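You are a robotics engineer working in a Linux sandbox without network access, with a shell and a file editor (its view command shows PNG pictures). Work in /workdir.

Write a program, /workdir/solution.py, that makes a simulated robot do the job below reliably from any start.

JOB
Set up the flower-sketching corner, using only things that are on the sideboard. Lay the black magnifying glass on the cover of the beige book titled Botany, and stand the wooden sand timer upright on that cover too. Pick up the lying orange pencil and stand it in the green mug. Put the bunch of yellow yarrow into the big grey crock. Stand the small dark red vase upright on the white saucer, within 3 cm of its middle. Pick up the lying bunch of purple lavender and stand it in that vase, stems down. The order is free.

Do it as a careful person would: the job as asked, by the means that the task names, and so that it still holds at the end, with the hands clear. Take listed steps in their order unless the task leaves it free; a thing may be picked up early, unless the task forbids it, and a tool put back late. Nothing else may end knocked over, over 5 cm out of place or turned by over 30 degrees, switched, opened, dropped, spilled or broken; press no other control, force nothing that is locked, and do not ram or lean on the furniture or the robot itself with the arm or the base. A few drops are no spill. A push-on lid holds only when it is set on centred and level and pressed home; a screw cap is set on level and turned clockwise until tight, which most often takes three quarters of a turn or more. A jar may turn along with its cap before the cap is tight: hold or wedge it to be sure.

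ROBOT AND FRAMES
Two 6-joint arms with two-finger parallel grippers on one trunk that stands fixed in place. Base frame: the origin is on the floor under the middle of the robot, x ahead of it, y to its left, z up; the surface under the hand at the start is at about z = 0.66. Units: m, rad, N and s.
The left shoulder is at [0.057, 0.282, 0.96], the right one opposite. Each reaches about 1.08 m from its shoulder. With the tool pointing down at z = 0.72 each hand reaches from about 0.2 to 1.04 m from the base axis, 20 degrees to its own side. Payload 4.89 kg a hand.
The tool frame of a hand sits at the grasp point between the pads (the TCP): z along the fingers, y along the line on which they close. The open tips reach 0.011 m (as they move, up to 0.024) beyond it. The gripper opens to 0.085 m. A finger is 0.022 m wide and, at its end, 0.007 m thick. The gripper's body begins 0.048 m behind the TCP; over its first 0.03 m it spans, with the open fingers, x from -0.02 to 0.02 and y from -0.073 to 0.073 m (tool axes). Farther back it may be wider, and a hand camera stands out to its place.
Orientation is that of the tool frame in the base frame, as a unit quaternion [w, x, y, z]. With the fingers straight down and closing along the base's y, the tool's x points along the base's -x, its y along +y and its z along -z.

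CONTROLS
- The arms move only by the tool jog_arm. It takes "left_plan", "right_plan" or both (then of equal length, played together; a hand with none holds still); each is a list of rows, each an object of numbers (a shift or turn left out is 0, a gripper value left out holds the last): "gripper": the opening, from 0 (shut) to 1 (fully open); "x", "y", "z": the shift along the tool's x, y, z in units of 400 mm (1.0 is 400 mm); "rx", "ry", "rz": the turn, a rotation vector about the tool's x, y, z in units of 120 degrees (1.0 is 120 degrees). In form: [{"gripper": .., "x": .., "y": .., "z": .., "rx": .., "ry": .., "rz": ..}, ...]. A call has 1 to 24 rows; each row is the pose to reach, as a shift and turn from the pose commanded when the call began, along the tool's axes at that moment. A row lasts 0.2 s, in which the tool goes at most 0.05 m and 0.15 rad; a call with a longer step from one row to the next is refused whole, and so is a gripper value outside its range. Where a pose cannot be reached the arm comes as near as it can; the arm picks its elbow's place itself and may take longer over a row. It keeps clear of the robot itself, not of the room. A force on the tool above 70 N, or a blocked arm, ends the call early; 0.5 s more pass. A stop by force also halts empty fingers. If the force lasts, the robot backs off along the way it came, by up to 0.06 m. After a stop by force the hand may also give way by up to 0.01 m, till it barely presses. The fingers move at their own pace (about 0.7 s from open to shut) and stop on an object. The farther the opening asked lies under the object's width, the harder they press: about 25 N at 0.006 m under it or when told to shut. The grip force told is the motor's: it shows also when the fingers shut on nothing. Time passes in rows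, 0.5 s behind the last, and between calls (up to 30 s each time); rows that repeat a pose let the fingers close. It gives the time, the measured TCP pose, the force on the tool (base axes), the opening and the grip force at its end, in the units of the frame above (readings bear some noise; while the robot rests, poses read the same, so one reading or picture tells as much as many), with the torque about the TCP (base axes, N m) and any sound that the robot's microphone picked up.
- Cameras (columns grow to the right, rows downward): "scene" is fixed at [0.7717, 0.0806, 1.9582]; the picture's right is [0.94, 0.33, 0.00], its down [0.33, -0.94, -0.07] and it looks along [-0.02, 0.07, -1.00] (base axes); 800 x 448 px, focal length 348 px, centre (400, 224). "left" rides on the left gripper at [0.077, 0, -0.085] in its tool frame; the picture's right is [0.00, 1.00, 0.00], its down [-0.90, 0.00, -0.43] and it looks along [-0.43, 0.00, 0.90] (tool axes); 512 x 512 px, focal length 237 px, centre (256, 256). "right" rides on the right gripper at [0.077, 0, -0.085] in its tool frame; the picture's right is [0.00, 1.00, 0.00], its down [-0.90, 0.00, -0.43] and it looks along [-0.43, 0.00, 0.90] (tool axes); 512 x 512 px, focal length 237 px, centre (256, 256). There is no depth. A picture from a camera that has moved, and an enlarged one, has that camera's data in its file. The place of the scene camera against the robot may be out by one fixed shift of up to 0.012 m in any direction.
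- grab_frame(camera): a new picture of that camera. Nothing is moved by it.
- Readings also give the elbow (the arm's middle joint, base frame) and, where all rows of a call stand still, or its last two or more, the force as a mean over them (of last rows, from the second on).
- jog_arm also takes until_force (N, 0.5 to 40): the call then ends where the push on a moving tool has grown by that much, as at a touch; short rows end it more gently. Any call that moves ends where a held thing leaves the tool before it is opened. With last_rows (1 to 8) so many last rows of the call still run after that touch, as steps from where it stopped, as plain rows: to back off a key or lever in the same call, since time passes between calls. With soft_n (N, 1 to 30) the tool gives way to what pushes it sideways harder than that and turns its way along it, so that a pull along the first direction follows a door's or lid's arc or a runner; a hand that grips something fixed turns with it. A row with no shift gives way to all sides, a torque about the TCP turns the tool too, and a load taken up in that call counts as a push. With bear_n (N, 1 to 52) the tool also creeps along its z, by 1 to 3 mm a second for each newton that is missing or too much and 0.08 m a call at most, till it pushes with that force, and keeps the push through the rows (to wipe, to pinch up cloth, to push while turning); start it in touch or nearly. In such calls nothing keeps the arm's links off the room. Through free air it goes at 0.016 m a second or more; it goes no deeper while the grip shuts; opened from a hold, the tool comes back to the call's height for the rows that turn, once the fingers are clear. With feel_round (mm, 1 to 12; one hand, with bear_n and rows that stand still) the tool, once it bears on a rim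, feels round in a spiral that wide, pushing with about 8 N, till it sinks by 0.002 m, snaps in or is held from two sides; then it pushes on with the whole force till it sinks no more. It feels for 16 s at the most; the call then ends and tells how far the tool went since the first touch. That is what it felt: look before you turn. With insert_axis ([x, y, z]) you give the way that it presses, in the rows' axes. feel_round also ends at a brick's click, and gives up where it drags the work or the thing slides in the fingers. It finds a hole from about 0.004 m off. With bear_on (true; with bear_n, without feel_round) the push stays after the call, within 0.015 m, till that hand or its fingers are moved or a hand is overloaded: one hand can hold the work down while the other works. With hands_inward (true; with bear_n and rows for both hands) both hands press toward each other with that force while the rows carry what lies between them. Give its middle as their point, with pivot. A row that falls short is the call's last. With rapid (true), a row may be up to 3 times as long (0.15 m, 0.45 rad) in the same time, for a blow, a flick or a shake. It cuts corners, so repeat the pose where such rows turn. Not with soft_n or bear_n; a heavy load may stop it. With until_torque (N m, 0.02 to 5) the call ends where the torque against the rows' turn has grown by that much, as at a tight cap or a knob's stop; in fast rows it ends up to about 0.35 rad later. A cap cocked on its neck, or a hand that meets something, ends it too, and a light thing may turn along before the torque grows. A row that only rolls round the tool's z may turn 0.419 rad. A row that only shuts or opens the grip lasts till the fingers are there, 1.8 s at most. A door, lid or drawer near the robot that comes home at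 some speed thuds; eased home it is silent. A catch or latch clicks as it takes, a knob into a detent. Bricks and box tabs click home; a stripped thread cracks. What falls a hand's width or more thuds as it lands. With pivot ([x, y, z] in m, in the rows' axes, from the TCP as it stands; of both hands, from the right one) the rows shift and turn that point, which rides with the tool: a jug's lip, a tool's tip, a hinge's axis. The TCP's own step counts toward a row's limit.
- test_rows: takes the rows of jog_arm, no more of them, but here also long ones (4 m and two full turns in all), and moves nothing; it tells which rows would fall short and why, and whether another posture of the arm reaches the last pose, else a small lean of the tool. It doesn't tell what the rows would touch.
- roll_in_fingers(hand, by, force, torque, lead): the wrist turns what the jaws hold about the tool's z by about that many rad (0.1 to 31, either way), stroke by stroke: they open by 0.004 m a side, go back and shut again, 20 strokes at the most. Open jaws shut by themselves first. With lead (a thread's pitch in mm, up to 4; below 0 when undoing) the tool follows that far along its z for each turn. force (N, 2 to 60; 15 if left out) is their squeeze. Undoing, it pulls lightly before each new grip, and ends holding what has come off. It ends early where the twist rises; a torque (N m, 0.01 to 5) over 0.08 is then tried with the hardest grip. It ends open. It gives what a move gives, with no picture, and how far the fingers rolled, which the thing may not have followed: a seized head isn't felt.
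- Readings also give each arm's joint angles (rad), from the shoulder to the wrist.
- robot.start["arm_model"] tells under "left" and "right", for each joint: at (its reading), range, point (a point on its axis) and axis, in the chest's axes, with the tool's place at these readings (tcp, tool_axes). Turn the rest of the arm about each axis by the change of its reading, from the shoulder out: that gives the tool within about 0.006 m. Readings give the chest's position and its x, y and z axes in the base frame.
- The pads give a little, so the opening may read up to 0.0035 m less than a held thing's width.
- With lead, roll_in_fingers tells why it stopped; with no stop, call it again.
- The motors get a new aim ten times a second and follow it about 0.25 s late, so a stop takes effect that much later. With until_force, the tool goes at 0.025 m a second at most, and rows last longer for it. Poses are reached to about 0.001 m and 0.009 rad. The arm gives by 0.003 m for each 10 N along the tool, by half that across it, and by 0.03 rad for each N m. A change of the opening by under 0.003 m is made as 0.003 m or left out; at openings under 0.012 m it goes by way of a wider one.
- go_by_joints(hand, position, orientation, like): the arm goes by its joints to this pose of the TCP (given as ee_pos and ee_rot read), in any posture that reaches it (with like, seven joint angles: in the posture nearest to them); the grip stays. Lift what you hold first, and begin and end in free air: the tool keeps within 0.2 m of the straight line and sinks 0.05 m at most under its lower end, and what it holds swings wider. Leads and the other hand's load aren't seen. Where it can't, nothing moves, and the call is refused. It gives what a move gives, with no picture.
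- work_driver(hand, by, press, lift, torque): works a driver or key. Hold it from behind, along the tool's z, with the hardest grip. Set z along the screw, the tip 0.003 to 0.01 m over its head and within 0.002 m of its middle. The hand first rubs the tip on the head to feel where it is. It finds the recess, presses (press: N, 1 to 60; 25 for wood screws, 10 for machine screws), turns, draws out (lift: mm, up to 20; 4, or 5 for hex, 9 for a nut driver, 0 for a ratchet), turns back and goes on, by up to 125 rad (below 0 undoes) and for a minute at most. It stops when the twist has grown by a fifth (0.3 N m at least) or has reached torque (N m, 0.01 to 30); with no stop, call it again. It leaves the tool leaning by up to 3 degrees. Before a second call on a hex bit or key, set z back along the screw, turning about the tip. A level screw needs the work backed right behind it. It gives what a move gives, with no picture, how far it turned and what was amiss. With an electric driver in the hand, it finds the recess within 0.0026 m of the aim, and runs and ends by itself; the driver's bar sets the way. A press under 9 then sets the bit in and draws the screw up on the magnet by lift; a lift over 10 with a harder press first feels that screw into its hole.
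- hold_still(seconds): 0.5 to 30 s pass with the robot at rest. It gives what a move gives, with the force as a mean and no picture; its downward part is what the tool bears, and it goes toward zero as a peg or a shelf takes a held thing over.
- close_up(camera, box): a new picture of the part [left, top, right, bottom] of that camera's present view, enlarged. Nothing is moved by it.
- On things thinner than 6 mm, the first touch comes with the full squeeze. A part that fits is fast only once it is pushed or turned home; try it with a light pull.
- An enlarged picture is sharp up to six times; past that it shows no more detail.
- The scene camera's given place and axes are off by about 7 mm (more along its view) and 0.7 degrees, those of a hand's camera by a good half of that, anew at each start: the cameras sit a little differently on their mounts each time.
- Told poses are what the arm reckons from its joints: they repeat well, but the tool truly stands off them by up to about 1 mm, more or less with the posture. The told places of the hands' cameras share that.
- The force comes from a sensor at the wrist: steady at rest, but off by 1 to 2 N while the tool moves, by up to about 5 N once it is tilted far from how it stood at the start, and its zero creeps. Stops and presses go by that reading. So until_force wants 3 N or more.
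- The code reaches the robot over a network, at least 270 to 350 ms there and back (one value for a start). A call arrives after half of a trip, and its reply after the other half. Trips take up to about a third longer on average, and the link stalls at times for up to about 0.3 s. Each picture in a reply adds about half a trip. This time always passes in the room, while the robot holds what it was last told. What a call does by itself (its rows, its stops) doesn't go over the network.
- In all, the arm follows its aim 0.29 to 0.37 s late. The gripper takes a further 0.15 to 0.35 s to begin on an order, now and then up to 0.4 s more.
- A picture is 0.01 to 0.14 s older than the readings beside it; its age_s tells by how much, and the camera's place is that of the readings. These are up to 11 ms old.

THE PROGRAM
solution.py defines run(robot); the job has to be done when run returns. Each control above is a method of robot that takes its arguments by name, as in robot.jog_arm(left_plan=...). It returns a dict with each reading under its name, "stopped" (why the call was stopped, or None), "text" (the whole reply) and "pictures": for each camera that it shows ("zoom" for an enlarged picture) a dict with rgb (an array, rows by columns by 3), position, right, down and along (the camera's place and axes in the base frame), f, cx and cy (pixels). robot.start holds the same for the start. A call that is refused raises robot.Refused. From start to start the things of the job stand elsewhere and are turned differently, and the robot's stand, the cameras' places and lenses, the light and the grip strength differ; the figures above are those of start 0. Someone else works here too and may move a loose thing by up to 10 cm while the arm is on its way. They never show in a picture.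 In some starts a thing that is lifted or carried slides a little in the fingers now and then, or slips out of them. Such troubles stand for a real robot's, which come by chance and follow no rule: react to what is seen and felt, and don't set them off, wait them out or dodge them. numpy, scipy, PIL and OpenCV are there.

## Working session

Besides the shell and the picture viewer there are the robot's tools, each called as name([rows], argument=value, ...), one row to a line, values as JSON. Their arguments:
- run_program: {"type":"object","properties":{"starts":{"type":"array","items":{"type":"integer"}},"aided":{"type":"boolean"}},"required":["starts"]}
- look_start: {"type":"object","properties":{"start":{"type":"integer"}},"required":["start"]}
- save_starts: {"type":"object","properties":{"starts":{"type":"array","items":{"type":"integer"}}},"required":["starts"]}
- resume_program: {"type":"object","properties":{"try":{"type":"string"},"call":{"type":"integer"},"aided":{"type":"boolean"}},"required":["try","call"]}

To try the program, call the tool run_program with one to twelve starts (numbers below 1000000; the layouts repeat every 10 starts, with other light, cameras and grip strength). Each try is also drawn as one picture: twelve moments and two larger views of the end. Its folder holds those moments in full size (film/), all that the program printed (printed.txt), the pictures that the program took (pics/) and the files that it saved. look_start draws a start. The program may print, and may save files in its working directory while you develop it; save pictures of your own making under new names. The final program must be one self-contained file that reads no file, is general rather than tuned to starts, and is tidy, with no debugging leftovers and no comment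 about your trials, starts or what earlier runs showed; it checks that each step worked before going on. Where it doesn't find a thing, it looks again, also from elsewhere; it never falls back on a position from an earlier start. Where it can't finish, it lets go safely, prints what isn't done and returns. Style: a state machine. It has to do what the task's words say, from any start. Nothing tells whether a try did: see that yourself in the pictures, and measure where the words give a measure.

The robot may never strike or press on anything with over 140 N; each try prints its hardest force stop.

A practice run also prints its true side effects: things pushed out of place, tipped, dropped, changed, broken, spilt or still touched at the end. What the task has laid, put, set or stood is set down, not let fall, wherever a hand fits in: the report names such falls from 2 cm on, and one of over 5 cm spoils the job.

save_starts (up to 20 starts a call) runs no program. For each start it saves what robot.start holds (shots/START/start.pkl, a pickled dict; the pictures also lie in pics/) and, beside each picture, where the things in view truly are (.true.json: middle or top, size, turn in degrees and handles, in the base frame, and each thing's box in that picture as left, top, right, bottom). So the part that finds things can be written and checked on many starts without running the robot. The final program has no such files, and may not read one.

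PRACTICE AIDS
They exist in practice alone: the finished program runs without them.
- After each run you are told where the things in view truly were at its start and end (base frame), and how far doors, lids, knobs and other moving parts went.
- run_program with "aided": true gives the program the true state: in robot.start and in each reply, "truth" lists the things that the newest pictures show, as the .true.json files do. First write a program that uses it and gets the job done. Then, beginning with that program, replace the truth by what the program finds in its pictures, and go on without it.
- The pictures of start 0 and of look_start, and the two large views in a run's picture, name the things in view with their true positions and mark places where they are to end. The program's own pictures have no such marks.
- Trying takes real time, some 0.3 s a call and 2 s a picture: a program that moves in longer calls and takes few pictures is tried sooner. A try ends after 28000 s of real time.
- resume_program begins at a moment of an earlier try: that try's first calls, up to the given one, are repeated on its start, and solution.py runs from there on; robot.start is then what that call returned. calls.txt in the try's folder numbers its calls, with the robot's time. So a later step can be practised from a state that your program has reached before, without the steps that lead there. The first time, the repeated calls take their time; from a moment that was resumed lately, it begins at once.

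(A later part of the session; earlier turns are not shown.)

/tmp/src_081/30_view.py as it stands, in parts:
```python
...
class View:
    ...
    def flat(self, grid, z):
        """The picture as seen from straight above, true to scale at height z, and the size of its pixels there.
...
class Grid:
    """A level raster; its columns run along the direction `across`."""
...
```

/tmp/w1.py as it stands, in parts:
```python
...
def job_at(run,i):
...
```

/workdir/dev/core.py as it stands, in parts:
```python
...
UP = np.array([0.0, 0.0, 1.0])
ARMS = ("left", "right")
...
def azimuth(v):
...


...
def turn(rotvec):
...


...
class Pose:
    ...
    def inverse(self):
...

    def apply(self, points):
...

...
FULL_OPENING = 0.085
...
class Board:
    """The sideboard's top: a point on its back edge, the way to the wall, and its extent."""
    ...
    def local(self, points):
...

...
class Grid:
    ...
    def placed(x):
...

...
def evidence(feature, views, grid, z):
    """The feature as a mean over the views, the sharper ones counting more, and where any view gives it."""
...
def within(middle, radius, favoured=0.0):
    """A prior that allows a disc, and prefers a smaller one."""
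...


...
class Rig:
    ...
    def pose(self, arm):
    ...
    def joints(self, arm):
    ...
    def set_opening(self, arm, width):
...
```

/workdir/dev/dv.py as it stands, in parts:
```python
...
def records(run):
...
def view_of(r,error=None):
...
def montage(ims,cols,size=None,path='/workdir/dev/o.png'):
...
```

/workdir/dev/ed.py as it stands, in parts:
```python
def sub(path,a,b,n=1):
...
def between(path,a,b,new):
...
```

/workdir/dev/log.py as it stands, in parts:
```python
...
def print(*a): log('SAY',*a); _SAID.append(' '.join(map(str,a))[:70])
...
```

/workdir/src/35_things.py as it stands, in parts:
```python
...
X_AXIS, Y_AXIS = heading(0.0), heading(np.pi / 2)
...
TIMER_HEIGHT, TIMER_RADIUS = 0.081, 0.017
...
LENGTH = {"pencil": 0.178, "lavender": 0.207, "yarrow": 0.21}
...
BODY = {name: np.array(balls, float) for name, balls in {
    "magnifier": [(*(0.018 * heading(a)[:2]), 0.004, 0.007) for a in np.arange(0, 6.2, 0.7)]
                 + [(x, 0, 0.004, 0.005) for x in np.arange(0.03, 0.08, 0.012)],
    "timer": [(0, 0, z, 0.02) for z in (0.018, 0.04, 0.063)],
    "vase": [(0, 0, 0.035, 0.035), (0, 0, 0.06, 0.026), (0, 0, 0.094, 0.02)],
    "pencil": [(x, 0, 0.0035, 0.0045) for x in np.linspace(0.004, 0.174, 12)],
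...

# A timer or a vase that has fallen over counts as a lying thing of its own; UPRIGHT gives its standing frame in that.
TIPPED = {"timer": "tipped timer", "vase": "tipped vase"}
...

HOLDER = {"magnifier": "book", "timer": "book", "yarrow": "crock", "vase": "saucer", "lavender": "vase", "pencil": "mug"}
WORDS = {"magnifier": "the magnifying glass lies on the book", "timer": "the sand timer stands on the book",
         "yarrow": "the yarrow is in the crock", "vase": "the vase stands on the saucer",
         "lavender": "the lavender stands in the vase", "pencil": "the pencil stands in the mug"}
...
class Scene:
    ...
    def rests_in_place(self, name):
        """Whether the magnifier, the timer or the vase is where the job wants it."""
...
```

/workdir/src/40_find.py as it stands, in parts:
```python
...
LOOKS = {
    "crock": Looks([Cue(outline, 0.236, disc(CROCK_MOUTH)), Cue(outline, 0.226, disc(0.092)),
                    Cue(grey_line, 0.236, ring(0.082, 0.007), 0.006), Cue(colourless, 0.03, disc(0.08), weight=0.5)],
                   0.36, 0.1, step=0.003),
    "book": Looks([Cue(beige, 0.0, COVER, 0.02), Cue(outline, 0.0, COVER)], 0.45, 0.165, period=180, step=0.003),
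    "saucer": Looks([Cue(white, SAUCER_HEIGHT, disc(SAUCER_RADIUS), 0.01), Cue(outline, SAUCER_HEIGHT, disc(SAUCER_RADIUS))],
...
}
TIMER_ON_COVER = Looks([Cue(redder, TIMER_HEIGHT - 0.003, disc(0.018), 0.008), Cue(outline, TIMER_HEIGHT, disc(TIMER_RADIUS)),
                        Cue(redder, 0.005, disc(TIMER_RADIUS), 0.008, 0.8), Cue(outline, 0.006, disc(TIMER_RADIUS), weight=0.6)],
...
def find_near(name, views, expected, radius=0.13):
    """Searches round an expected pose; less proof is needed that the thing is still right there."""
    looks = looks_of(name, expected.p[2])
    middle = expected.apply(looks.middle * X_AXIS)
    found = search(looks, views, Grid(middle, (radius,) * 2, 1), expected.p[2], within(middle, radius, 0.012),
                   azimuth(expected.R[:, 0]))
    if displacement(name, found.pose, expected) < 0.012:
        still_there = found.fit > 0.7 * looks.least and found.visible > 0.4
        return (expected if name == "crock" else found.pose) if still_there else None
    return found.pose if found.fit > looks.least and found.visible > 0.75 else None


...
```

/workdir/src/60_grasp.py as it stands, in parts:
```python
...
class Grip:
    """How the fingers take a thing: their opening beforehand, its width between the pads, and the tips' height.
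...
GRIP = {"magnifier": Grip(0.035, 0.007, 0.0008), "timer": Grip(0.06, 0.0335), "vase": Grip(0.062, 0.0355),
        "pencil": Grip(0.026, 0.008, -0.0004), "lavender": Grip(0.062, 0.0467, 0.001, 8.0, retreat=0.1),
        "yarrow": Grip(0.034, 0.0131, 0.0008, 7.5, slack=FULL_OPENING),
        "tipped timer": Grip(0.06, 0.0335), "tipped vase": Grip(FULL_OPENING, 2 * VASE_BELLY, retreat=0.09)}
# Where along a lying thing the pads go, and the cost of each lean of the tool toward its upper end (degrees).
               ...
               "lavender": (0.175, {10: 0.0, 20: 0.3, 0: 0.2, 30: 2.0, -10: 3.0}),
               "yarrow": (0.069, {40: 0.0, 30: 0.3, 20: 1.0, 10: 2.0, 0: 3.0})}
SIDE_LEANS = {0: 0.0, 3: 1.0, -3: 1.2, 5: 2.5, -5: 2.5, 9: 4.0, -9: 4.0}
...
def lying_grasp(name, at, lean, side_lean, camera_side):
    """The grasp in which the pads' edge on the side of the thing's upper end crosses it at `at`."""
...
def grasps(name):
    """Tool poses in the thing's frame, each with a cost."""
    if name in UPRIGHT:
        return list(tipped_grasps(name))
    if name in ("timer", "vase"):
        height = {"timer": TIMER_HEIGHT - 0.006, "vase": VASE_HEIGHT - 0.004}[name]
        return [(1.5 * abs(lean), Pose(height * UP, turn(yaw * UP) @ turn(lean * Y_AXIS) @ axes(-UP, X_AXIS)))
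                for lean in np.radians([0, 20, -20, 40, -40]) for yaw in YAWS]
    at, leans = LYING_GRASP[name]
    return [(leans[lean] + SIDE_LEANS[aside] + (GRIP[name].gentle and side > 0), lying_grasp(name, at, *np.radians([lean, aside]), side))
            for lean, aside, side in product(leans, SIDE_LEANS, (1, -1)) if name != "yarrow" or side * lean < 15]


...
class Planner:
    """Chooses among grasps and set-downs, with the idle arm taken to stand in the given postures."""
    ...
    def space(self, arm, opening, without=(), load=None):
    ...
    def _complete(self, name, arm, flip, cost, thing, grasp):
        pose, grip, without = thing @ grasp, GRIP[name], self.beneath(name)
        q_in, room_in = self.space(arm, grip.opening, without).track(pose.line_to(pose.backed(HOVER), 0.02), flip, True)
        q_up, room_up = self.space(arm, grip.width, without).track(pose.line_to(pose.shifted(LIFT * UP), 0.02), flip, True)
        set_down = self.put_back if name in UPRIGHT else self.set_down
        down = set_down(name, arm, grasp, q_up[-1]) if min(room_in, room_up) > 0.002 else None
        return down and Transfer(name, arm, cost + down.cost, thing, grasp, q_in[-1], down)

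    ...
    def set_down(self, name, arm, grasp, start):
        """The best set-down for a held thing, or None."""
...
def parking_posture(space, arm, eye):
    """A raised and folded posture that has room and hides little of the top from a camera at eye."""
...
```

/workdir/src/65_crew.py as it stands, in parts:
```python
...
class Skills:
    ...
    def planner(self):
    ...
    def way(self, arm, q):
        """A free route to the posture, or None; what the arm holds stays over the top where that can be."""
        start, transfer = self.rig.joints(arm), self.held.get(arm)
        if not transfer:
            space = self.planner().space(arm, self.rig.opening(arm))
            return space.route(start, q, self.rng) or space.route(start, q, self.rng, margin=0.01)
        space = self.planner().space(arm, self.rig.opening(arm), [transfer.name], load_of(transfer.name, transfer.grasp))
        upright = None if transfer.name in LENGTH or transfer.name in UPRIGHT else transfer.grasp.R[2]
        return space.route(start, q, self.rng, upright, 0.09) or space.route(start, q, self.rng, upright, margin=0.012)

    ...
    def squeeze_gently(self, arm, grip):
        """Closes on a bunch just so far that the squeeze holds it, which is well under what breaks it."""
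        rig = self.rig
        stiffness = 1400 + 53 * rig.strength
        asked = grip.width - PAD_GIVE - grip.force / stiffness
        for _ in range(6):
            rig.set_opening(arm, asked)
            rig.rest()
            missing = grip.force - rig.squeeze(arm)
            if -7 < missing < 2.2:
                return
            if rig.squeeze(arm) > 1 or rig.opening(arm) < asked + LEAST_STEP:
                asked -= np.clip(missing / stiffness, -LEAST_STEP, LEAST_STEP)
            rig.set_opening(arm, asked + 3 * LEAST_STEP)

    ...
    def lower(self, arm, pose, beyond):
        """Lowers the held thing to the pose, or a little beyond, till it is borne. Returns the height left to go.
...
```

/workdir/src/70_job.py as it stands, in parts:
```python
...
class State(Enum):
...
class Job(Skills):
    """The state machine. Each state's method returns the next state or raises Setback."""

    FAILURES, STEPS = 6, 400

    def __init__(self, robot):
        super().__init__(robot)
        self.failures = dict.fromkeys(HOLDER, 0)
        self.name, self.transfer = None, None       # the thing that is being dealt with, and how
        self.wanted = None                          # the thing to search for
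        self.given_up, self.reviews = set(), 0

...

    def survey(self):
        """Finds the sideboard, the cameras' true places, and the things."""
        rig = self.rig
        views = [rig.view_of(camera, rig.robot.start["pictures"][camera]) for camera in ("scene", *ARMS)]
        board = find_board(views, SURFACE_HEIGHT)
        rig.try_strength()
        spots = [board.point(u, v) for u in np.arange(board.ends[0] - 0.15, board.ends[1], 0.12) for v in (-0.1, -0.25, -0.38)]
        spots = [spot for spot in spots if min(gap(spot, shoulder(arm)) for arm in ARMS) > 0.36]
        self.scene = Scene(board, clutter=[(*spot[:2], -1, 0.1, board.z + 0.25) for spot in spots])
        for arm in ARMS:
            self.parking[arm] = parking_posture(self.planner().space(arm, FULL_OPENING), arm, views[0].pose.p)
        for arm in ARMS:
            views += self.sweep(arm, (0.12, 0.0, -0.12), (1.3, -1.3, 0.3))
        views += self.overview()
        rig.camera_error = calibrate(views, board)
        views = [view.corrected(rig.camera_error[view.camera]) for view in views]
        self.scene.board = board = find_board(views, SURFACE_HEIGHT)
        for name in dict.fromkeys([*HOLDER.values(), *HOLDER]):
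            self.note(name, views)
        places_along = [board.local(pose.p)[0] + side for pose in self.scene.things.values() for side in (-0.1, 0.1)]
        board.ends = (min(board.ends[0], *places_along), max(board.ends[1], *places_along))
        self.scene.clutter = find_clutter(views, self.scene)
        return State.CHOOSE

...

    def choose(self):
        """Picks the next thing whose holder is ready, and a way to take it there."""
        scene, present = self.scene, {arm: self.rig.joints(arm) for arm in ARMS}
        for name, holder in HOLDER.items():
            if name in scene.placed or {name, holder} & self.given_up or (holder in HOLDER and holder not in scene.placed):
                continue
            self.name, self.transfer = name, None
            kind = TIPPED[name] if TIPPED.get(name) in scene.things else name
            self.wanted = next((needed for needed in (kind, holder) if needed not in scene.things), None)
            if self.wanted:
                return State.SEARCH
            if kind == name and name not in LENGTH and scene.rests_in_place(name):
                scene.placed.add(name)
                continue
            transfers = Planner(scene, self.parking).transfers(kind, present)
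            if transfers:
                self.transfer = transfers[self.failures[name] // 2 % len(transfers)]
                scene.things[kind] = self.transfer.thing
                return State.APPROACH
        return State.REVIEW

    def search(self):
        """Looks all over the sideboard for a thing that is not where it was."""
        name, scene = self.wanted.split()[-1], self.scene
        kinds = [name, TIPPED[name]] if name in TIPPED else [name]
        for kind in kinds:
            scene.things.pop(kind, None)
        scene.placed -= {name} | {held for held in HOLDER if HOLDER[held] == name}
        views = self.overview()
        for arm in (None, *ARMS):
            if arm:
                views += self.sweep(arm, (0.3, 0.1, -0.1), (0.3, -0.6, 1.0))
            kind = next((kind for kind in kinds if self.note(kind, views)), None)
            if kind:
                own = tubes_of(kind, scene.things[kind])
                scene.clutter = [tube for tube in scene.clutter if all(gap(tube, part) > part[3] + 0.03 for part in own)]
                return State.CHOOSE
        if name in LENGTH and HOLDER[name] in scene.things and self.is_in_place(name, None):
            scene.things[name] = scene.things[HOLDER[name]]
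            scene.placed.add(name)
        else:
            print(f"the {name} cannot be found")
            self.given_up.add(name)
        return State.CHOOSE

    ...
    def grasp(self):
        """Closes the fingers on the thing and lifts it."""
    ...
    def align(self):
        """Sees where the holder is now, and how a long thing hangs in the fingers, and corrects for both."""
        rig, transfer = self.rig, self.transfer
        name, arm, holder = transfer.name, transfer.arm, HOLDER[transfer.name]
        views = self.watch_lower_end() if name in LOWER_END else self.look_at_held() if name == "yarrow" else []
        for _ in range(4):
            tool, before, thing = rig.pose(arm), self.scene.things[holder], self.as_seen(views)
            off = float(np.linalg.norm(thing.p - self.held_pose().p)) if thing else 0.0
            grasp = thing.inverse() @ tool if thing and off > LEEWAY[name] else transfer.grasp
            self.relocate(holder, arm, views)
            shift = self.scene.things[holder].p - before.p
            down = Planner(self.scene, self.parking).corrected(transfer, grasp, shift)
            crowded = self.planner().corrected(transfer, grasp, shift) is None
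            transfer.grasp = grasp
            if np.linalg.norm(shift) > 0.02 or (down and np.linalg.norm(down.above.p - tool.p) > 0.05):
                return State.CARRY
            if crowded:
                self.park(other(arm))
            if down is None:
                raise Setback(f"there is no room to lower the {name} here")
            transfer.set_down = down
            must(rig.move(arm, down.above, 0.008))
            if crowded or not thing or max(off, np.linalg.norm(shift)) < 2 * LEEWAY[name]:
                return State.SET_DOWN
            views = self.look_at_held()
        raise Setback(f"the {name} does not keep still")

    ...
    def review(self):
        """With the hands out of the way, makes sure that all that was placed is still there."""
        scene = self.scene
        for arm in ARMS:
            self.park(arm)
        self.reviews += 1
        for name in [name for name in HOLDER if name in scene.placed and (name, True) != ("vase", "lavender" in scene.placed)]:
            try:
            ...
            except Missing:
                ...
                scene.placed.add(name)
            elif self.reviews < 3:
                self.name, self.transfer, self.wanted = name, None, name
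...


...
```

```bash
cd /workdir; cat src/20_plan.py | sed -n 1,195p; cat /tmp/w1.py
```

```text
# ---------------------------------------------------------------- free space

@dataclass
class Board:
    """The sideboard's top: a point on its back edge, the way to the wall, and its extent."""
    origin: np.ndarray
    inward: np.ndarray
    depth: float
    ends: tuple
    z: float

    @property
    def along(self):
        return np.cross(UP, self.inward)

    def local(self, points):
        offset = np.asarray(points)[..., :2] - self.origin[:2]
        return offset @ self.along[:2], offset @ self.inward[:2]

    def point(self, u, v, height=0.0):
        return at_height(self.origin + u * self.along + v * self.inward, self.z + height)

    def inset(self, points):
        """How far points lie inside the top's edges."""
        u, v = self.local(points)
        return np.min([u - self.ends[0], self.ends[1] - u, v + self.depth, -v], axis=0)


WALL_GAP = 0.024            # between the sideboard's back edge and the wall


class Space:
    """Tells how much room one arm, with what it holds, has in given postures.

    Obstacles are upright tubes (x, y, inner radius, outer radius, top); solid ones have a negative inner radius.
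    """

    def __init__(self, board, tubes, arm, other_q, opening, load=None):
        self.board, self.arm = board, arm
        self.tubes = np.reshape(tubes, (-1, 5))
        fingers, hand = finger_balls(opening), hand_balls(opening)
        load = np.zeros((0, 4)) if load is None else load
        self.tool = np.vstack([hand, fingers, load])
        self.body = len(hand)
        self.other, self.other_radii = arm_balls(other(arm), other_q, 0.07)
        self.other_radii[:LINK_BALLS] += 0.015

    def clearance(self, centres, radii):
        """Each ball's distance from the wall and the things on the sideboard."""
        room = WALL_GAP - self.board.local(centres)[1] - radii
        if len(self.tubes):
            x, y, inner, outer, top = self.tubes.T
            low = centres[..., 2] - radii < top.max() + 0.06
            near = centres[low]
            out = np.hypot(near[:, :1] - x, near[:, 1:2] - y)
            aside, above = np.maximum(out - outer, inner - out), near[:, 2:] - top
            distance = np.hypot(np.maximum(aside, 0), np.maximum(above, 0)) + np.minimum(np.maximum(aside, above), 0)
            room[low] = np.minimum(room[low], distance.min(axis=1) - np.broadcast_to(radii, low.shape)[low])
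        return room

    @staticmethod
    def _apart(a, a_radii, b, b_radii):
        square = (a ** 2).sum(-1)[..., None] + (b ** 2).sum(-1)[..., None, :] - 2 * a @ np.swapaxes(b, -1, -2)
        return (np.sqrt(np.maximum(square, 0)) - a_radii[:, None] - b_radii).min(axis=(-1, -2))

    def hand_room(self, p, R, touching=False):
        """Room of the hand alone. When touching, the pads and the load may meet the top."""
        centres, radii = np.einsum("nij,mj->nmi", R, self.tool[:, :3]) + p[:, None], self.tool[:, 3]
        height = centres[..., 2] - radii - self.board.z
        height = height[:, :self.body] + 0.006 if touching else height
        room = np.minimum(self.clearance(centres, radii), beam_distance(centres) - radii - 0.01)
        return np.minimum(room.min(axis=1), height.min(axis=1)), centres

    def room(self, q, touching=False):
        """The least distance from anything, for each row of joint angles."""
        q = np.atleast_2d(q)
        valid = ~np.isnan(q).any(axis=1)
        result = np.full(len(q), -1.0)
        if not valid.any():
            return result
        chain = arm_chain(self.arm, q[valid])
        room, tool = self.hand_room(chain["p"], chain["R"], touching)
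        links, radii = link_balls(self.arm, chain)
        moving, sizes = links[:, BASE_BALLS:], radii[BASE_BALLS:]
        outer = np.concatenate([links[:, MID_BALLS + 4:], tool], axis=1)
        outer_radii = np.concatenate([radii[MID_BALLS + 4:], self.tool[:, 3]])
        result[valid] = np.min([
            room, self.clearance(moving, sizes).min(axis=1) - 0.008,
            (moving[..., 2] - sizes).min(axis=1) - self.board.z - 0.01,
            (beam_distance(moving) - sizes).min(axis=1) - 0.01,
            self._apart(outer, outer_radii, links[:, :INNER_BALLS], radii[:INNER_BALLS]) - 0.005,
            self._apart(tool, self.tool[:, 3], links[:, INNER_BALLS:MID_BALLS], radii[INNER_BALLS:MID_BALLS]),
            self._apart(moving, sizes, self.other, self.other_radii) - 0.012,
            self._apart(tool, self.tool[:, 3], self.other, self.other_radii) - 0.008], axis=0)
        return result

    def track(self, poses, flip, touching=False):
        """Joint angles along the poses and the least room on the way; no room where a joint would jump."""
        q = joints_for(self.arm, poses, flip)
        if np.isnan(q).any() or (len(q) > 1 and np.abs(np.diff(q, axis=0)).max() > 0.35):
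            return q, -1.0
        return q, float(self.room(q, touching).min())

    def route(self, start, goal, rng, upright=None, inset=-np.inf, margin=0.02):
        """Corners of a free way in joint space, or None.

        Upright is a tool direction that has to keep pointing up; the tool stays by inset inside the top's edges.
        """
        ends = np.array([start, goal])
        end_room = self.room(ends) - 0.002
        end_points = arm_chain(self.arm, ends)["p"]
        inset = min(inset, self.board.inset(end_points).min() - 0.015)

        def free(a, b):
            q = joint_line(a, b, 0.025)
            chain = arm_chain(self.arm, q)
            away = np.linalg.norm(chain["p"][:, None] - end_points, axis=2)
            needed = np.minimum(margin, (end_room + 0.2 * np.maximum(away - 0.02, 0)).min(axis=1))
            if upright is not None and (chain["R"] @ upright)[:, 2].min() < 0.96:
                return False
            if a[4] * b[4] < 0 and not flip_allowed(chain["p"]):
                return False
            if not (self.in_bounds(chain["p"]) | (away.min(axis=1) < 0.05)).all() or self.board.inset(chain["p"]).min() < inset:
                return False
            return all((self.room(q[k::4]) >= needed[k::4]).all() for k in range(min(4, len(q))))

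        if free(start, goal):
            return [start, goal]
        trees = [[(start, None)], [(goal, None)]]
        for attempt in range(260):
            via = self._sample(ends, attempt, rng, upright)
            if via is None or self.room(via)[0] < margin:
                continue
            joined = [self._connect(tree, via, free) for tree in trees]
            if all(joined):
                return shortened(branch(trees[0])[::-1] + branch(trees[1])[1:], free)
        return None

    def in_bounds(self, points):
        """Keeps the hand away from the parts of the room that were not looked at."""
        u, v = self.board.local(points)
        near = (u > self.board.ends[0] - 0.05) & (u < self.board.ends[1] - 0.1) & (v > -self.board.depth - 0.15)
        return (near | (points[:, 2] > 1.05) | (np.hypot(points[:, 0], points[:, 1]) < 0.62)) & (points[:, 0] > 0.1)

    def _sample(self, ends, attempt, rng, upright):
        """A posture to try as a corner: first straight above the ends, then ever farther afield."""
        if attempt < 6:
            q = ends[attempt % 2]
            pose = tool_poses(self.arm, q)[0]
            pose = pose.shifted((0.07 * UP - 0.03 * self.board.inward) * (1 + attempt // 2))
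        elif upright is not None or attempt % 3 == 0:
            q = ends[rng.integers(2)]
            a, b = arm_chain(self.arm, ends)["p"]
            place = a + rng.random() * (b - a) + rng.normal(0, 0.07, 3) + rng.uniform(0, 0.2) * UP
            pose = Pose(place, turn(UP * rng.normal(0, 0.8)) @ tool_poses(self.arm, q)[0].R)
        else:
            q = ends[0] + rng.random(6) * (ends[1] - ends[0]) + rng.normal(0, 0.2 + attempt / 500, 6)
            q = np.clip(q - [0, rng.uniform(0, 0.4), 0, 0, 0, 0], JOINT_LOW, JOINT_HIGH)
            same_posture = ends[0, 4] * ends[1, 4] > 0
            return None if abs(q[4]) < 0.4 or (same_posture and q[4] * ends[0, 4] < 0) else q
        q = joints_for(self.arm, [pose], np.sign(q[4]))[0]
        return None if np.isnan(q).any() else q

    @staticmethod
    def _connect(tree, via, free):
        for node in sorted(tree, key=lambda node: np.abs(node[0] - via).sum())[:3]:
            if free(node[0], via):
                tree.append((via, node))
                return True
        return False


def flip_allowed(points):
    """A change of the wrist's posture has to keep the tool near the straight line and not let it sink."""
    straight = np.linspace(points[0], points[-1], len(points))
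    return (np.linalg.norm(points - straight, axis=1).max() < 0.18
            and points[:, 2].min() > min(points[0, 2], points[-1, 2]) - 0.04)


def branch(tree):
    corners, node = [], tree[-1]
    while node:
        corners.append(node[0])
        node = node[1]
    return corners


def shortened(corners, free):
    kept, index = [corners[0]], 0
    while index < len(corners) - 1:
        index = next(k for k in range(len(corners) - 1, index, -1) if k == index + 1 or free(corners[index], corners[k]))
        kept.append(corners[index])
    return kept


exec(open('/workdir/dev/dv.py').read())
def job_at(run,i):
    R=records(run); r=R[i]; b,cl=pickle.load(open(f'/workdir/runs/{run}/scene.pkl','rb'))
    class Rb: start=r['reading']
    j=Job(Rb); j.scene=Scene(Board(**b),{k:Pose(*v) for k,v in r['things'].items()},cl,set())
    j.rig.camera_error=r['error']
    if r['name']: j.transfer=Transfer(r['name'],r['arm'],0,None,Pose(*r['grasp']),None,None)
    return j,R
if __name__=='__main__':
  for run in ('075_start68','079_start138','079_start129','075_start69','079_start128'):
    R=records(run); i=[k for k,r in enumerate(R) if r['state']=='align' and r['name']=='pencil'][0]
    j,R=job_at(run,i); j.scene.placed={'magnifier','timer','yarrow','vase','lavender'}
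    arm=j.transfer.arm; w=other(arm); tool=j.rig.pose(arm); end=j.held_pose().p
    print(run,i,arm,'tool',tool.p,'z',tool.R[:,2],'x',tool.R[:,0],'mug',j.scene.things['mug'].p,'uv',np.round(j.scene.board.local(end),2),'q watcher',j.rig.joints(w))
    def aim(arm,poses,costs):
        start, space = j.rig.joints(arm), j.planner().space(arm, j.rig.opening(arm))
        q = np.vstack([joints_for(arm, poses, flip) for flip in (1, -1)])
        rough = np.tile(costs, 2) + 0.15 * np.abs(q - start).sum(axis=1) + 1.5 * (q[:, 4] * start[4] < 0)
        best = np.argsort(rough)[:np.count_nonzero(~np.isnan(rough))]
        room = space.room(q[best]); ks=sorted(np.flatnonzero(room > 0.025), key=lambda k: rough[best[k]] + strain(q[best[k]], room[k] / 2))
        print('  reach',len(best),'room',len(ks))
        for k in ks[:6]:
            t=time.time(); c=space.route(start,q[best[k]],j.rng); e=(poses[best[k]%len(poses)]@CAMERA_MOUNT).p-end
            print('    ',round(costs[best[k]%len(poses)],1),q[best[k]].round(2),'eye',e.round(2),'across',round(abs(unit(e)@tool.R[:,1]),2),bool(c),round(time.time()-t,1))
        return False
    j.aim_camera=aim
    for el in (0.55,0.8): j.watch(w,[end+0.04*UP,end-0.03*UP],[tool.R[:,2]],el,0.12)
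```

```bash
cd /workdir; cp -r src /tmp/src_084; cat > /tmp/e1.py <<'EOF'
exec(open('/workdir/dev/ed.py').read())
between('35_things.py','# A timer or a vase that has fallen over','HOLDER = {','''# A thing that cannot be taken to its place as it lies counts as a kind of its own, and is first put on a free spot:
# a timer or a vase that has fallen over (UPRIGHT gives its standing frame), and lavender with no room round its heads.
AWKWARD = {"timer": "tipped timer", "vase": "tipped vase", "lavender": "cramped lavender"}
UPRIGHT = {"tipped timer": Pose(TIMER_RADIUS * UP, turn(np.pi / 2 * Y_AXIS)),
           "tipped vase": Pose(0.044 * UP, turn(np.radians(104) * Y_AXIS))}
BODY.update({kind: np.column_stack([UPRIGHT[kind].apply(BODY[name][:, :3]), BODY[name][:, 3]]) if kind in UPRIGHT else BODY[name]
             for name, kind in AWKWARD.items()})

''')
sub('40_find.py','TIMER_ON_COVER = Looks','LOOKS["cramped lavender"] = LOOKS["lavender"]\nTIMER_ON_COVER = Looks')
sub('40_find.py','''                   azimuth(expected.R[:, 0]))
    if displacement''','''                   azimuth(expected.R[:, 0]), 1.0 if name == "tipped timer" else np.pi)
    if displacement''')
sub('60_grasp.py','Grip(0.062, 0.0467, 0.001, 8.0, retreat=0.1)','Grip(0.062, 0.0467, -0.0004, 8.0, retreat=0.1)')
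sub('60_grasp.py','''slack=FULL_OPENING),
''','''slack=FULL_OPENING), "cramped lavender": Grip(0.034, 0.0128, 0.0008, 7.0),
''')
sub('60_grasp.py','''               "yarrow": (0.069''','''               "cramped lavender": (0.069, {0: 0.0, 10: 0.2, -10: 0.5, 20: 1.0, -20: 1.5}),
               "yarrow": (0.069''')
sub('60_grasp.py','''    return [(leans[lean] + SIDE_LEANS[aside] + (GRIP[name].gentle and side > 0), lying_grasp(name, at, *np.radians([lean, aside]), side))
            for lean, aside, side in product(leans, SIDE_LEANS, (1, -1)) if name != "yarrow" or side * lean < 15]''',
'''    side_leans = [0] if name == "lavender" else SIDE_LEANS      # its flat heads slide out of pads that are not level
    return [(leans[lean] + SIDE_LEANS[aside] + (GRIP[name].gentle and side > 0), lying_grasp(name, at, *np.radians([lean, aside]), side))
            for lean, aside, side in product(leans, side_leans, (1, -1)) if name != "yarrow" or side * lean < 15]''')
sub('60_grasp.py','set_down = self.put_back if name in UPRIGHT else self.set_down','set_down = self.set_down if name in HOLDER else self.put_back')
sub('65_crew.py','upright = None if transfer.name in LENGTH or transfer.name in UPRIGHT else transfer.grasp.R[2]','upright = None if transfer.name in LENGTH or transfer.name in UPRIGHT else transfer.grasp.R[2]')
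sub('70_job.py','''        if name in UPRIGHT:
            return State.PUT_BACK''','''        if name not in HOLDER:
            return State.PUT_BACK''')
between('70_job.py','    FAILURES, STEPS = 6, 400','    def survey','''    FAILURES, ATTEMPTS, SECONDS = 6, 10, 1000       # the first two count for each thing

    def __init__(self, robot):
        super().__init__(robot)
        self.failures, self.attempts = dict.fromkeys(HOLDER, 0), dict.fromkeys(HOLDER, 0)
        self.name, self.transfer = None, None       # the thing that is being dealt with, and how
        self.wanted = None                          # the thing to search for
        self.given_up, self.reviews = set(), 0

    def run(self):
        state = State.SURVEY
        while state is not State.DONE:
            if self.rig.reading["time_s"] > self.SECONDS and state in (State.CHOOSE, State.SEARCH, State.CARRY):
                self.given_up.update(HOLDER)
                state = State.PUT_BACK if self.held else State.REVIEW
            try:
                state = getattr(self, state.name.lower())()
            except Setback as setback:
                print(f"{state.name.lower()}: {setback}")
                self.wanted = setback.name if isinstance(setback, Missing) else None
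                state = State.DONE if state in (State.SURVEY, State.REVIEW) else State.RECOVER
        for name in HOLDER:
            if self.scene is None or name not in self.scene.placed:
                print("Not done:", WORDS[name])

''')
between('70_job.py','    def choose(self)','    def search(self)','''    def choose(self):
        """Picks the next thing whose holder is ready, and a way to take it there."""
        scene = self.scene
        for name, holder in HOLDER.items():
            if name in scene.placed or {name, holder} & self.given_up or (holder in HOLDER and holder not in scene.placed):
                continue
            self.name, self.transfer = name, None
            kind = AWKWARD[name] if AWKWARD.get(name) in scene.things else name
            self.wanted = next((needed for needed in (kind, holder) if needed not in scene.things), None)
            if self.wanted:
                return State.SEARCH
            if kind == name and name not in LENGTH and scene.rests_in_place(name):
                scene.placed.add(name)
                continue
            transfers = self.transfers_for(kind) if self.attempts[name] < self.ATTEMPTS else []
            if transfers:
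                self.attempts[name] += 1
                self.transfer = transfers[self.failures[name] // 2 % len(transfers)]
                scene.things[self.transfer.name] = self.transfer.thing
                return State.APPROACH
        return State.REVIEW

    def transfers_for(self, kind):
        """Ways to move a thing; the lavender is taken by its heads if that can be, and else by its stems."""
        things, present = self.scene.things, {arm: self.rig.joints(arm) for arm in ARMS}
        for new_kind in ("lavender", "cramped lavender") if kind.endswith("lavender") else (kind,):
            things[new_kind] = things.pop(kind)
            kind, transfers = new_kind, Planner(self.scene, self.parking).transfers(new_kind, present)
            if transfers:
                break
        return transfers

''')
sub('70_job.py','kinds = [name, TIPPED[name]] if name in TIPPED else [name]','kinds = [name, AWKWARD[name]] if name in AWKWARD else [name]')
sub('70_job.py','elif self.reviews < 3:','elif self.reviews < 3 and name not in self.given_up:')
EOF
python3 /tmp/e1.py; bash dev/mk.sh; grep -n TIPPED src/*; cat dev/ds.py | head -20; cat dev/dv.py; cat > /tmp/t7.py <<'EOF'
exec(open('/workdir/dev/dv.py').read())
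exec(open('/tmp/w1.py').read().split("if __name__")[0])
import glob
for d in sorted(glob.glob('/workdir/runs/079_*'))+sorted(glob.glob('/workdir/runs/082_*8')):
    run=d.split('/')[-1]; R=records(run); i=[k for k,r in enumerate(R) if r['state']=='approach' and r['name']=='lavender'][0]
    j,R=job_at(run,i); sc=j.scene; sc.placed={'magnifier','timer','yarrow','vase'} if run<'08' else set()
    j.parking={a:parking_posture(j.planner().space(a,FULL_OPENING),a,np.array([.77,.08,1.96])) for a in ARMS}
    t0=time.time(); ts=j.transfers_for('lavender'); t=ts[0]; L=t.thing
    uv=lambda p:np.round(sc.board.local(p),3)
    line=f"{run} {t.name} {t.arm} {t.cost:.1f} lean {np.degrees(np.arcsin(-t.grasp.R[0,2])):.0f}/{np.degrees(np.arcsin(t.grasp.R[1,2])):.0f} foot{uv(L.p)} head{uv(L.apply([.19,0,0]))}"
    if t.name!='lavender':
        sc.things.pop(t.name); L=sc.things['lavender']=t.set_down.pose@t.grasp.inverse(); t=j.transfers_for('lavender')[0]
        line+=f" -> foot{uv(L.p)} head{uv(L.apply([.19,0,0]))} {t.name} {t.arm} {t.cost:.1f}"
    print(line,round(time.time()-t0,1))
EOF
python3 /tmp/t7.py
```

```text
exec(open('/workdir/dev/dv.py').read())
import os
def dataset(run):
    R=records(run); p=f'/tmp/cal/{run}.pkl'
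    err=pickle.load(open(p,'rb')) if os.path.exists(p) else R[-1]['error']
    for r in R: r['err']=err
    return R
def V(r):
    if 'view' not in r: r['view']=view_of(r,r['err'])
    return r['view']
def T(r): return truth_poses(r['truth'].values())
import sys; sys.path.insert(0,'/workdir/dev')
from core import *
import pickle,time,json,glob
exec(open('/workdir/dev/truth.py').read())
np.set_printoptions(precision=4,suppress=True,linewidth=170)
def records(run):
    out=[]
    with open(f'/workdir/runs/{run}/views.pkl','rb') as f:
        while True:
            try: r=pickle.load(f)
            except EOFError: return out
            r['picture']['rgb']=cv2.imdecode(r['picture']['rgb'],1); out.append(r)
def view_of(r,error=None):
    class R: start=r['reading']
    rig=Rig(R); rig.camera_error=r['error'] if error is None else error
    return rig.view_of(r['camera'],r['picture'])
def montage(ims,cols,size=None,path='/workdir/dev/o.png'):
    size=size or ims[0].shape[1::-1]; ims=[np.clip(i,0,255).astype('u1') for i in ims]; ims=[np.dstack([i]*3) if i.ndim==2 else i for i in ims]
    out=[]
    for i in ims:
        k=min(size[0]/i.shape[1],size[1]/i.shape[0]); i=cv2.resize(i,None,fx=k,fy=k,interpolation=cv2.INTER_AREA if k<1 else cv2.INTER_CUBIC)[:size[1],:size[0]]
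        o=np.zeros((size[1],size[0],3),'u1'); o[:i.shape[0],:i.shape[1]]=i; out.append(o)
    out+=[out[0]*0]*(-len(out)%cols)
    cv2.imwrite(path,np.vstack([np.hstack(out[k:k+cols]) for k in range(0,len(out),cols)])[...,::-1])
079_start120 lavender left 1.8 lean 10/0 foot[-0.184 -0.025] head[-0.012 -0.105] 0.1
079_start121 lavender left 2.6 lean 10/0 foot[-0.349 -0.064] head[-0.16  -0.071] 0.1
079_start122 lavender left 1.4 lean 20/0 foot[-0.155 -0.152] head[-0.345 -0.153] 0.2
079_start123 lavender right 1.9 lean 20/0 foot[-0.406 -0.105] head[-0.218 -0.079] 0.1
079_start124 lavender left 1.4 lean 20/0 foot[-0.102 -0.132] head[-0.291 -0.156] 0.2
079_start125 lavender left 1.4 lean 10/0 foot[-0.04  -0.015] head[ 0.133 -0.093] 0.2
079_start126 lavender right 1.5 lean 20/0 foot[-0.344 -0.148] head[-0.155 -0.159] 0.2
079_start127 lavender right 1.9 lean 20/0 foot[-0.393 -0.118] head[-0.205 -0.085] 0.1
079_start128 lavender right 8.7 lean -10/0 foot[-0.241 -0.103] head[-0.42  -0.038] 0.0
079_start129 lavender right 1.9 lean 20/0 foot[-0.171 -0.007] head[-0.334 -0.105] 0.1
079_start136 lavender right 1.6 lean 20/0 foot[-0.345 -0.149] head[-0.155 -0.158] 0.2
079_start138 lavender right 8.7 lean -10/0 foot[-0.242 -0.103] head[-0.421 -0.038] 0.0
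082_start148 cramped lavender right 1.4 lean -0/0 foot[-0.241 -0.102] head[-0.42  -0.037] -> foot[-0.066 -0.199] head[-0.25 -0.15] lavender right 1.7 0.7
082_start68 cramped lavender right 1.4 lean -0/0 foot[-0.242 -0.103] head[-0.42  -0.038] -> foot[-0.067 -0.199] head[-0.25 -0.15] lavender right 1.8 0.7
082_start78 cramped lavender right 1.4 lean -0/0 foot[-0.243 -0.103] head[-0.422 -0.038] -> foot[-0.068 -0.198] head[-0.252 -0.15 ] lavender right 1.7 0.7
```

```bash
cd /workdir; cat > /tmp/e2.py <<'EOF'
exec(open('/workdir/dev/ed.py').read())
between('70_job.py','    def transfers_for','    def search(self)','''    def transfers_for(self, kind):
        """The best ways to move a thing; the lavender may also be taken by its stems, to put it aside first."""
        present, transfers = {arm: self.rig.joints(arm) for arm in ARMS}, []
        others = {name: pose for name, pose in self.scene.things.items() if name != kind}
        for taken_as in ("lavender", "cramped lavender") if self.name == "lavender" else (kind,):
            scene = replace(self.scene, things={**others, taken_as: self.scene.things[kind]})
            transfers += Planner(scene, self.parking).transfers(taken_as, present)
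        detour = 4 + self.attempts[self.name]
        return sorted(transfers, key=lambda transfer: transfer.cost + detour * (transfer.name not in HOLDER))[:3]

''')
sub('70_job.py','''                scene.things[self.transfer.name] = self.transfer.thing
''','''                del scene.things[kind]
                scene.things[self.transfer.name] = self.transfer.thing
''')
sub('65_crew.py','''        for _ in range(6):
            rig.set_opening(arm, asked)''','''        for _ in range(4):
            rig.set_opening(arm, asked)''')
EOF
python3 /tmp/e2.py; bash dev/mk.sh; sed -i "s/t0=time.time(); ts/j.name='lavender'; t0=time.time(); ts/; s/sc.things.pop(t.name); L=/L=/" /tmp/t7.py; python3 /tmp/t7.py | cut -c1-200 | tail -8; sed -n '/def squeeze_gently/,/def holds/p' src/65_crew.py; awk 'NR>=150' runs/080_start149/calls.txt | head -70 | tr '\n' ';' | sed 's/ s / /g'; cat runs/080_start149/printed.txt runs/080_start148/printed.txt
```

```text
079_start127 lavender right 1.9 lean 20/0 foot[-0.393 -0.118] head[-0.205 -0.085] 0.4
079_start128 cramped lavender right 1.7 lean -0/0 foot[-0.241 -0.103] head[-0.42  -0.038] -> foot[-0.276 -0.199] head[-0.46 -0.15] lavender right 2.0 1.0
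079_start129 lavender right 1.9 lean 20/0 foot[-0.171 -0.007] head[-0.334 -0.105] 0.5
079_start136 lavender right 1.6 lean 20/0 foot[-0.345 -0.149] head[-0.155 -0.158] 0.4
079_start138 cramped lavender right 1.7 lean -0/0 foot[-0.242 -0.103] head[-0.421 -0.038] -> foot[-0.279 -0.198] head[-0.463 -0.15 ] lavender right 2.0 1.1
082_start148 cramped lavender right 1.4 lean -0/0 foot[-0.241 -0.102] head[-0.42  -0.037] -> foot[-0.066 -0.199] head[-0.25 -0.15] lavender right 1.7 1.2
082_start68 cramped lavender right 1.4 lean -0/0 foot[-0.242 -0.103] head[-0.42  -0.038] -> foot[-0.067 -0.199] head[-0.25 -0.15] lavender right 1.8 1.1
082_start78 cramped lavender right 1.4 lean -0/0 foot[-0.243 -0.103] head[-0.422 -0.038] -> foot[-0.068 -0.198] head[-0.252 -0.15 ] lavender right 1.7 1.1
    def squeeze_gently(self, arm, grip):
        """Closes on a bunch just so far that the squeeze holds it, which is well under what breaks it."""
        rig = self.rig
        stiffness = 1400 + 53 * rig.strength
        asked = grip.width - PAD_GIVE - grip.force / stiffness
        for _ in range(4):
            rig.set_opening(arm, asked)
            rig.rest()
            missing = grip.force - rig.squeeze(arm)
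            if -7 < missing < 2.2:
                return
            if rig.squeeze(arm) > 1 or rig.opening(arm) < asked + LEAST_STEP:
                asked -= np.clip(missing / stiffness, -LEAST_STEP, LEAST_STEP)
            rig.set_opening(arm, asked + 3 * LEAST_STEP)

    def close_on(self, arm, grip):
        rig = self.rig
        if grip.gentle:
            self.squeeze_gently(arm, grip)
        else:
            rig.set_opening(arm, 0.0)
        if abs(rig.opening(arm) - grip.width) > (0.3 * grip.width if grip.gentle else 0.004) or rig.squeeze(arm) < 3:
            raise Setback("the fingers did not close on the thing as expected")

    def holds(self, arm):
150 305.2 jog_arm;151 308.2 jog_arm;152 310.1 jog_arm;153 315.9 jog_arm;154 317.5 jog_arm;155 317.9 grab_frame;156 318.4 close_up;157 320.8 jog_arm;158 325.6 jog_arm;159 326.0 grab_frame;160 326.5 close_up;161 329.3 jog_arm;162 329.6 grab_frame;163 330.2 close_up;164 332.0 jog_arm;165 332.3 grab_frame;166 332.9 close_up;167 334.7 jog_arm;168 340.6 jog_arm;169 343.2 jog_arm;170 346.2 jog_arm;171 346.6 grab_frame;172 348.6 jog_arm;173 351.5 jog_arm;174 351.8 grab_frame;175 357.3 jog_arm;176 359.4 jog_arm;177 363.7 jog_arm;178 365.3 jog_arm;179 365.7 grab_frame;180 367.5 jog_arm;181 369.5 jog_arm;182 369.9 grab_frame;183 373.2 jog_arm;184 375.7 jog_arm;185 376.9 jog_arm;186 377.3 grab_frame;187 379.6 jog_arm;188 381.5 jog_arm;189 383.3 jog_arm;190 388.6 jog_arm;191 390.4 jog_arm;192 396.8 jog_arm;193 398.1 jog_arm;194 403.3 jog_arm;195 403.7 grab_frame;196 404.3 close_up;197 407.3 jog_arm;198 412.1 jog_arm;199 415.2 jog_arm;200 416.8 jog_arm;201 417.2 grab_frame;202 417.7 close_up;203 420.7 jog_arm;204 426.6 jog_arm;205 428.4 jog_arm;206 432.3 jog_arm;207 432.6 grab_frame;208 434.7 jog_arm;209 436.9 jog_arm;210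 437.3 grab_frame;211 437.8 grab_frame;212 438.4 close_up;213 440.6 jog_arm;214 446.5 jog_arm;215 448.9 jog_arm;216 453.0 jog_arm;217 458.7 jog_arm;218 459.0 grab_frame;219 459.6 close_up;grasp: stopped in row 4 (right hand): the held thing left the tool; the commanded pose is now the measured one
grasp: the fingers did not close on the thing as expected
grasp: the fingers did not close on the thing as expected
Not done: the lavender stands in the vase
```

```bash
cd /workdir; cat > /tmp/t8.py <<'EOF'
exec(open('/workdir/dev/dv.py').read())
D=pickle.load(open('/tmp/tipped.pkl','rb'))
for s,R,b,cl in D:
    print(s,len(R),[(r['state'][:4],r['camera'][0]) for r in R][:22]); t=R[0]['truth'].get('sand timer'); print('   ',t and (t['centre'],t['yaw'],t['tilt']), list(R[0]['things']))
EOF
python3 /tmp/t8.py | cut -c1-400; cat dev/truth.py | head -30; grep -n "def channels" -A28 src/30_view.py
```

```text
70 41 [('surv', 's'), ('surv', 'l'), ('surv', 'r'), ('surv', 'l'), ('surv', 'l'), ('surv', 'l'), ('surv', 'r'), ('surv', 'r'), ('surv', 'r'), ('surv', 's'), ('surv', 's'), ('surv', 's'), ('surv', 's'), ('appr', 'r'), ('gras', 'r'), ('gras', 'r'), ('sear', 's'), ('sear', 's'), ('sear', 's'), ('sear', 's'), ('appr', 'l'), ('gras', 'l')]
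NAMES={'magnifying glass':'magnifier','botany book':'book','sand timer':'timer','pencil':'pencil','mug':'mug','yarrow bunch':'yarrow','stoneware crock':'crock','glazed vase':'vase','saucer':'saucer','lavender bunch':'lavender'}
def truth_poses(things):
    out={}
    for t in things:
        n=NAMES.get(t['name'])
        if n is None: continue
        yaw=np.radians(t['yaw']); R=turn(yaw*UP)
        if n=='mug':
            if 'top' in t: out[n]=Pose(at_height(t['top'],.66),R)
            elif n not in out: out[n]=Pose(at_height(t['centre'],.66)-.018*R[:,0],R)
            continue
        c=np.array(t['centre']); f=at_height(c,t['foot_top_z'][0])
        if n=='book': out[n]=Pose(at_height(c,.7),R)
        elif n=='pencil': R=turn((yaw+np.pi/2)*UP); out[n]=Pose(at_height(c,.66)-.089*R[:,0],R)
        elif n in LENGTH: out[n]=Pose(at_height(c,.66)-LENGTH[n]/2*R[:,0],R)
        elif n=='magnifier': R=turn((yaw+MAGFLIP)*UP); out[n]=Pose(f-.029*R[:,0],R)
        else: out[n]=Pose(f,np.eye(3))
    return out
MAGFLIP=0
99:def channels(rgb):
100-    return rgb[..., 0], rgb[..., 1], rgb[..., 2]
101-
102-
103-def ramp(values, low, high):
104-    """Rises from 0 at low to 1 at high."""
105-    return np.clip((values - low) / (high - low), 0, 1).astype(np.float32)
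106-
107-
108-def saturation(rgb):
109-    r, g, b = channels(rgb)
110-    most = np.maximum(np.maximum(r, g), b)
111-    return (most - np.minimum(np.minimum(r, g), b)) / (most + 4)
112-
113-
114-def yellowness(rgb):
115-    """0 for red, 1 for yellow, more for green; shade and white glare leave it unchanged."""
116-    r, g, b = channels(rgb)
117-    return np.clip((g - b) / np.maximum(r - b, 12), -1, 2)
118-
119-
120-def is_wood(rgb):
121-    r, g, _ = channels(rgb)
122-    return (saturation(rgb) > 0.52) & (r > 1.3 * g) & (r > 45) & (yellowness(rgb) > 0.1)
123-
124-
125-# ---------------------------------------------------------------- the sideboard and the cameras' mounts
126-
127-SURFACE_HEIGHT = 0.66Traceback (most recent call last):
  File "/tmp/t8.py", line 4, in <module>
    print(s,len(R),[(r['state'][:4],r['camera'][0]) for r in R][:22]); t=R[0]['truth'].get('sand timer'); print('   ',t and (t['centre'],t['yaw'],t['tilt']), list(R[0]['things']))
                                                                                                                                                              ~~~~^^^^^^^^^^^^^^^^
TypeError: 'NoneType' object is not iterable
```

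```bash
cd /workdir; cat > /tmp/t8.py <<'EOF'
exec(open('/workdir/dev/dv.py').read())
D=pickle.load(open('/tmp/tipped.pkl','rb')); S=[]
for s,R,b,cl in D:
    ks=[k for k,r in enumerate(R) if r['state']=='search' and r['camera']=='scene']
    k0=ks[0]; grp=R[k0:k0+4]; t=R[k0+3]['truth']['sand timer']
    hand=[r for r in R[k0:] if r['state']=='approach' and r['name']=='tipped timer' and r['camera']!='scene'][:2]
    S.append(dict(s=s,views=[view_of(r) for r in grp],hand=[(view_of(r),r['truth']['sand timer']) for r in hand],t=t,board=Board(**b),things={k:Pose(*v) for k,v in R[k0]['things'].items()}))
    print(s,t['centre'],t['yaw'],t['tilt'],len(hand),[r['camera'] for r in grp])
pickle.dump(S,open('/tmp/tip2.pkl','wb'))
ims=[]
for d in S:
    c=np.array(d['t']['centre']); f=search(LOOKS['tipped timer'],d['views'],Grid(c,(.02,.02),1),.66,within(c,.015)); d['pose']=f.pose
    g=Grid(f.pose.apply([.04,0,0]),(.06,.035),.0006,azimuth(f.pose.R[:,0])) if 0 else None
    fr=f.pose; g=Grid(np.array([.04,0,0]),(.06,.036),.0006)
    vs=[replace(v,pose=fr.inverse()@v.pose) for v in d['views']]
    v=min(vs,key=lambda v:np.median(v.flat(g,.022)[1])); rgb=v.flat(g,.022)[0]
    row=[rgb]+[evidence(fe,vs,g,.022)[0]*255 for fe in (light_wood,redder,colourless,white)]
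    ims+=row
pickle.dump(S,open('/tmp/tip2.pkl','wb'))
montage(ims,5,(200,122))
EOF
python3 /tmp/t8.py | cut -c1-400; sed -n 1,97p src/30_view.py
```

```text
70 [0.655, 0.177, 0.677] 105.0 90 1 ['scene', 'scene', 'scene', 'scene']
71 [0.711, 0.121, 0.677] -143.0 90 1 ['scene', 'scene', 'scene', 'scene']
72 [0.776, 0.186, 0.677] -24.0 90 0 ['scene', 'scene', 'scene', 'scene']
73 [0.722, -0.022, 0.677] -82.0 90 2 ['scene', 'scene', 'scene', 'scene']
74 [0.85, 0.058, 0.677] -114.0 90 0 ['scene', 'scene', 'scene', 'scene']
75 [0.595, -0.162, 0.677] 77.0 90 0 ['scene', 'scene', 'scene', 'scene']
76 [0.645, 0.168, 0.677] -69.0 90 1 ['scene', 'scene', 'scene', 'scene']
77 [0.588, -0.092, 0.677] -129.0 90 1 ['scene', 'scene', 'scene', 'scene']
# ---------------------------------------------------------------- pictures

CAMERA_MOUNT = Pose(np.array([0.077, 0.0, -0.085]), axes([-0.4305, 0.0, 0.9026], np.array([0.0, 1.0, 0.0])))


@dataclass
class View:
    """A picture, the pose of its camera (x right, y down, z ahead) and how far each pixel's view is free."""
    camera: str
    rgb: np.ndarray
    pose: Pose
    f: float
    centre: np.ndarray
    free: np.ndarray = None

    @classmethod
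    def of(cls, camera, picture):
        R = axes(picture["along"], np.asarray(picture["right"], float))
        return cls(camera, np.asarray(picture["rgb"], np.uint8), Pose(np.asarray(picture["position"], float), R),
                   float(picture["f"]), np.array([picture["cx"], picture["cy"]]) - 0.5)

    @property
    def size(self):
        return np.array(self.rgb.shape[1::-1])

    def pixels(self, points):
        local = (np.asarray(points) - self.pose.p) @ self.pose.R
        return self.centre + self.f * local[..., :2] / np.maximum(local[..., 2:], 1e-4)

    def rays(self, pixels):
        flat = (np.asarray(pixels, float) - self.centre) / self.f
        return np.concatenate([flat, np.ones_like(flat[..., :1])], axis=-1) @ self.pose.R.T

    def on_plane(self, pixels, z):
        rays = self.rays(pixels)
        return self.pose.p + rays * (z - self.pose.p[2]) / np.minimum(rays[..., 2:], -1e-6)

    def grain(self, point):
        """The size of a pixel at that point."""
        return float((point - self.pose.p) @ self.pose.R[:, 2]) / self.f

    def corrected(self, error):
        return replace(self, pose=self.pose @ Pose(error[:3], turn(error[3:])))

    def hide(self, centres, radii):
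        """Notes that these balls block the view."""
        rays = unit(self.rays(np.dstack(np.meshgrid(*(np.arange(1.5, n, 4) for n in self.size))))).astype(np.float32)
        offset = (centres - self.pose.p).astype(np.float32)
        limit = np.sum(offset ** 2, axis=1) - radii.astype(np.float32) ** 2
        along = rays @ offset[limit > 0].T
        free = np.where(along > np.sqrt(limit[limit > 0]), along, 100).min(axis=2, initial=100)
        free = cv2.resize(free, tuple(map(int, self.size)), interpolation=cv2.INTER_NEAREST)
        self.free = free if self.free is None else np.minimum(self.free, free)

    def flat(self, grid, z):
        """The picture as seen from straight above, true to scale at height z, and the size of its pixels there.

        The size is infinite where the view is blocked.
        """
        corner = grid.place(0, 0, z)
        local = self.pose.R.T @ np.column_stack([grid.place(1, 0, z) - corner, grid.place(0, 1, z) - corner, corner - self.pose.p])
        warp = np.vstack([self.f * local[:2] + np.outer(self.centre, local[2]), local[2]])
        image, coarser = self.rgb, grid.step / max(self.grain(at_height(grid.middle, z)), 3e-4)
        if coarser > 1.4:
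            image = cv2.GaussianBlur(image, (0, 0), 0.4 * min(coarser, 6))
        size, flags = grid.shape[::-1], cv2.WARP_INVERSE_MAP
        rgb = cv2.warpPerspective(image, warp, size, flags=flags | cv2.INTER_LINEAR, borderMode=cv2.BORDER_REPLICATE)
        free = cv2.warpPerspective(self.free, warp, size, flags=flags | cv2.INTER_NEAREST)
        columns, rows = np.arange(size[0], dtype=np.float32), np.arange(size[1], dtype=np.float32)[:, None]
        x, y, depth = (a * columns + (b * rows + c) for a, b, c in local.astype(np.float32))
        seen = (depth > 0) & (free ** 2 > x ** 2 + y ** 2 + depth ** 2)
        return rgb.astype(np.float32), np.where(seen, depth / np.float32(self.f), np.float32(np.inf))


@dataclass
class Grid:
    """A level raster; its columns run along the direction `across`."""
    middle: np.ndarray
    half: tuple
    step: float
    across: np.ndarray = field(default_factory=lambda: heading(0.0))

    @property
    def shape(self):
        return tuple(2 * int(h / self.step) + 1 for h in self.half[::-1])

    def place(self, column, row, z):
        column, row = (np.asarray(k, float)[..., None] - n // 2 for k, n in zip((column, row), self.shape[::-1]))
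        return at_height(self.middle, z) + self.step * (column * self.across + row * np.cross(UP, self.across))

    def points(self, z):
        return self.place(*np.meshgrid(np.arange(self.shape[1]), np.arange(self.shape[0])), z)


def blur(image, sigma):
    return cv2.GaussianBlur(image.astype(np.float32), (0, 0), sigma)
```

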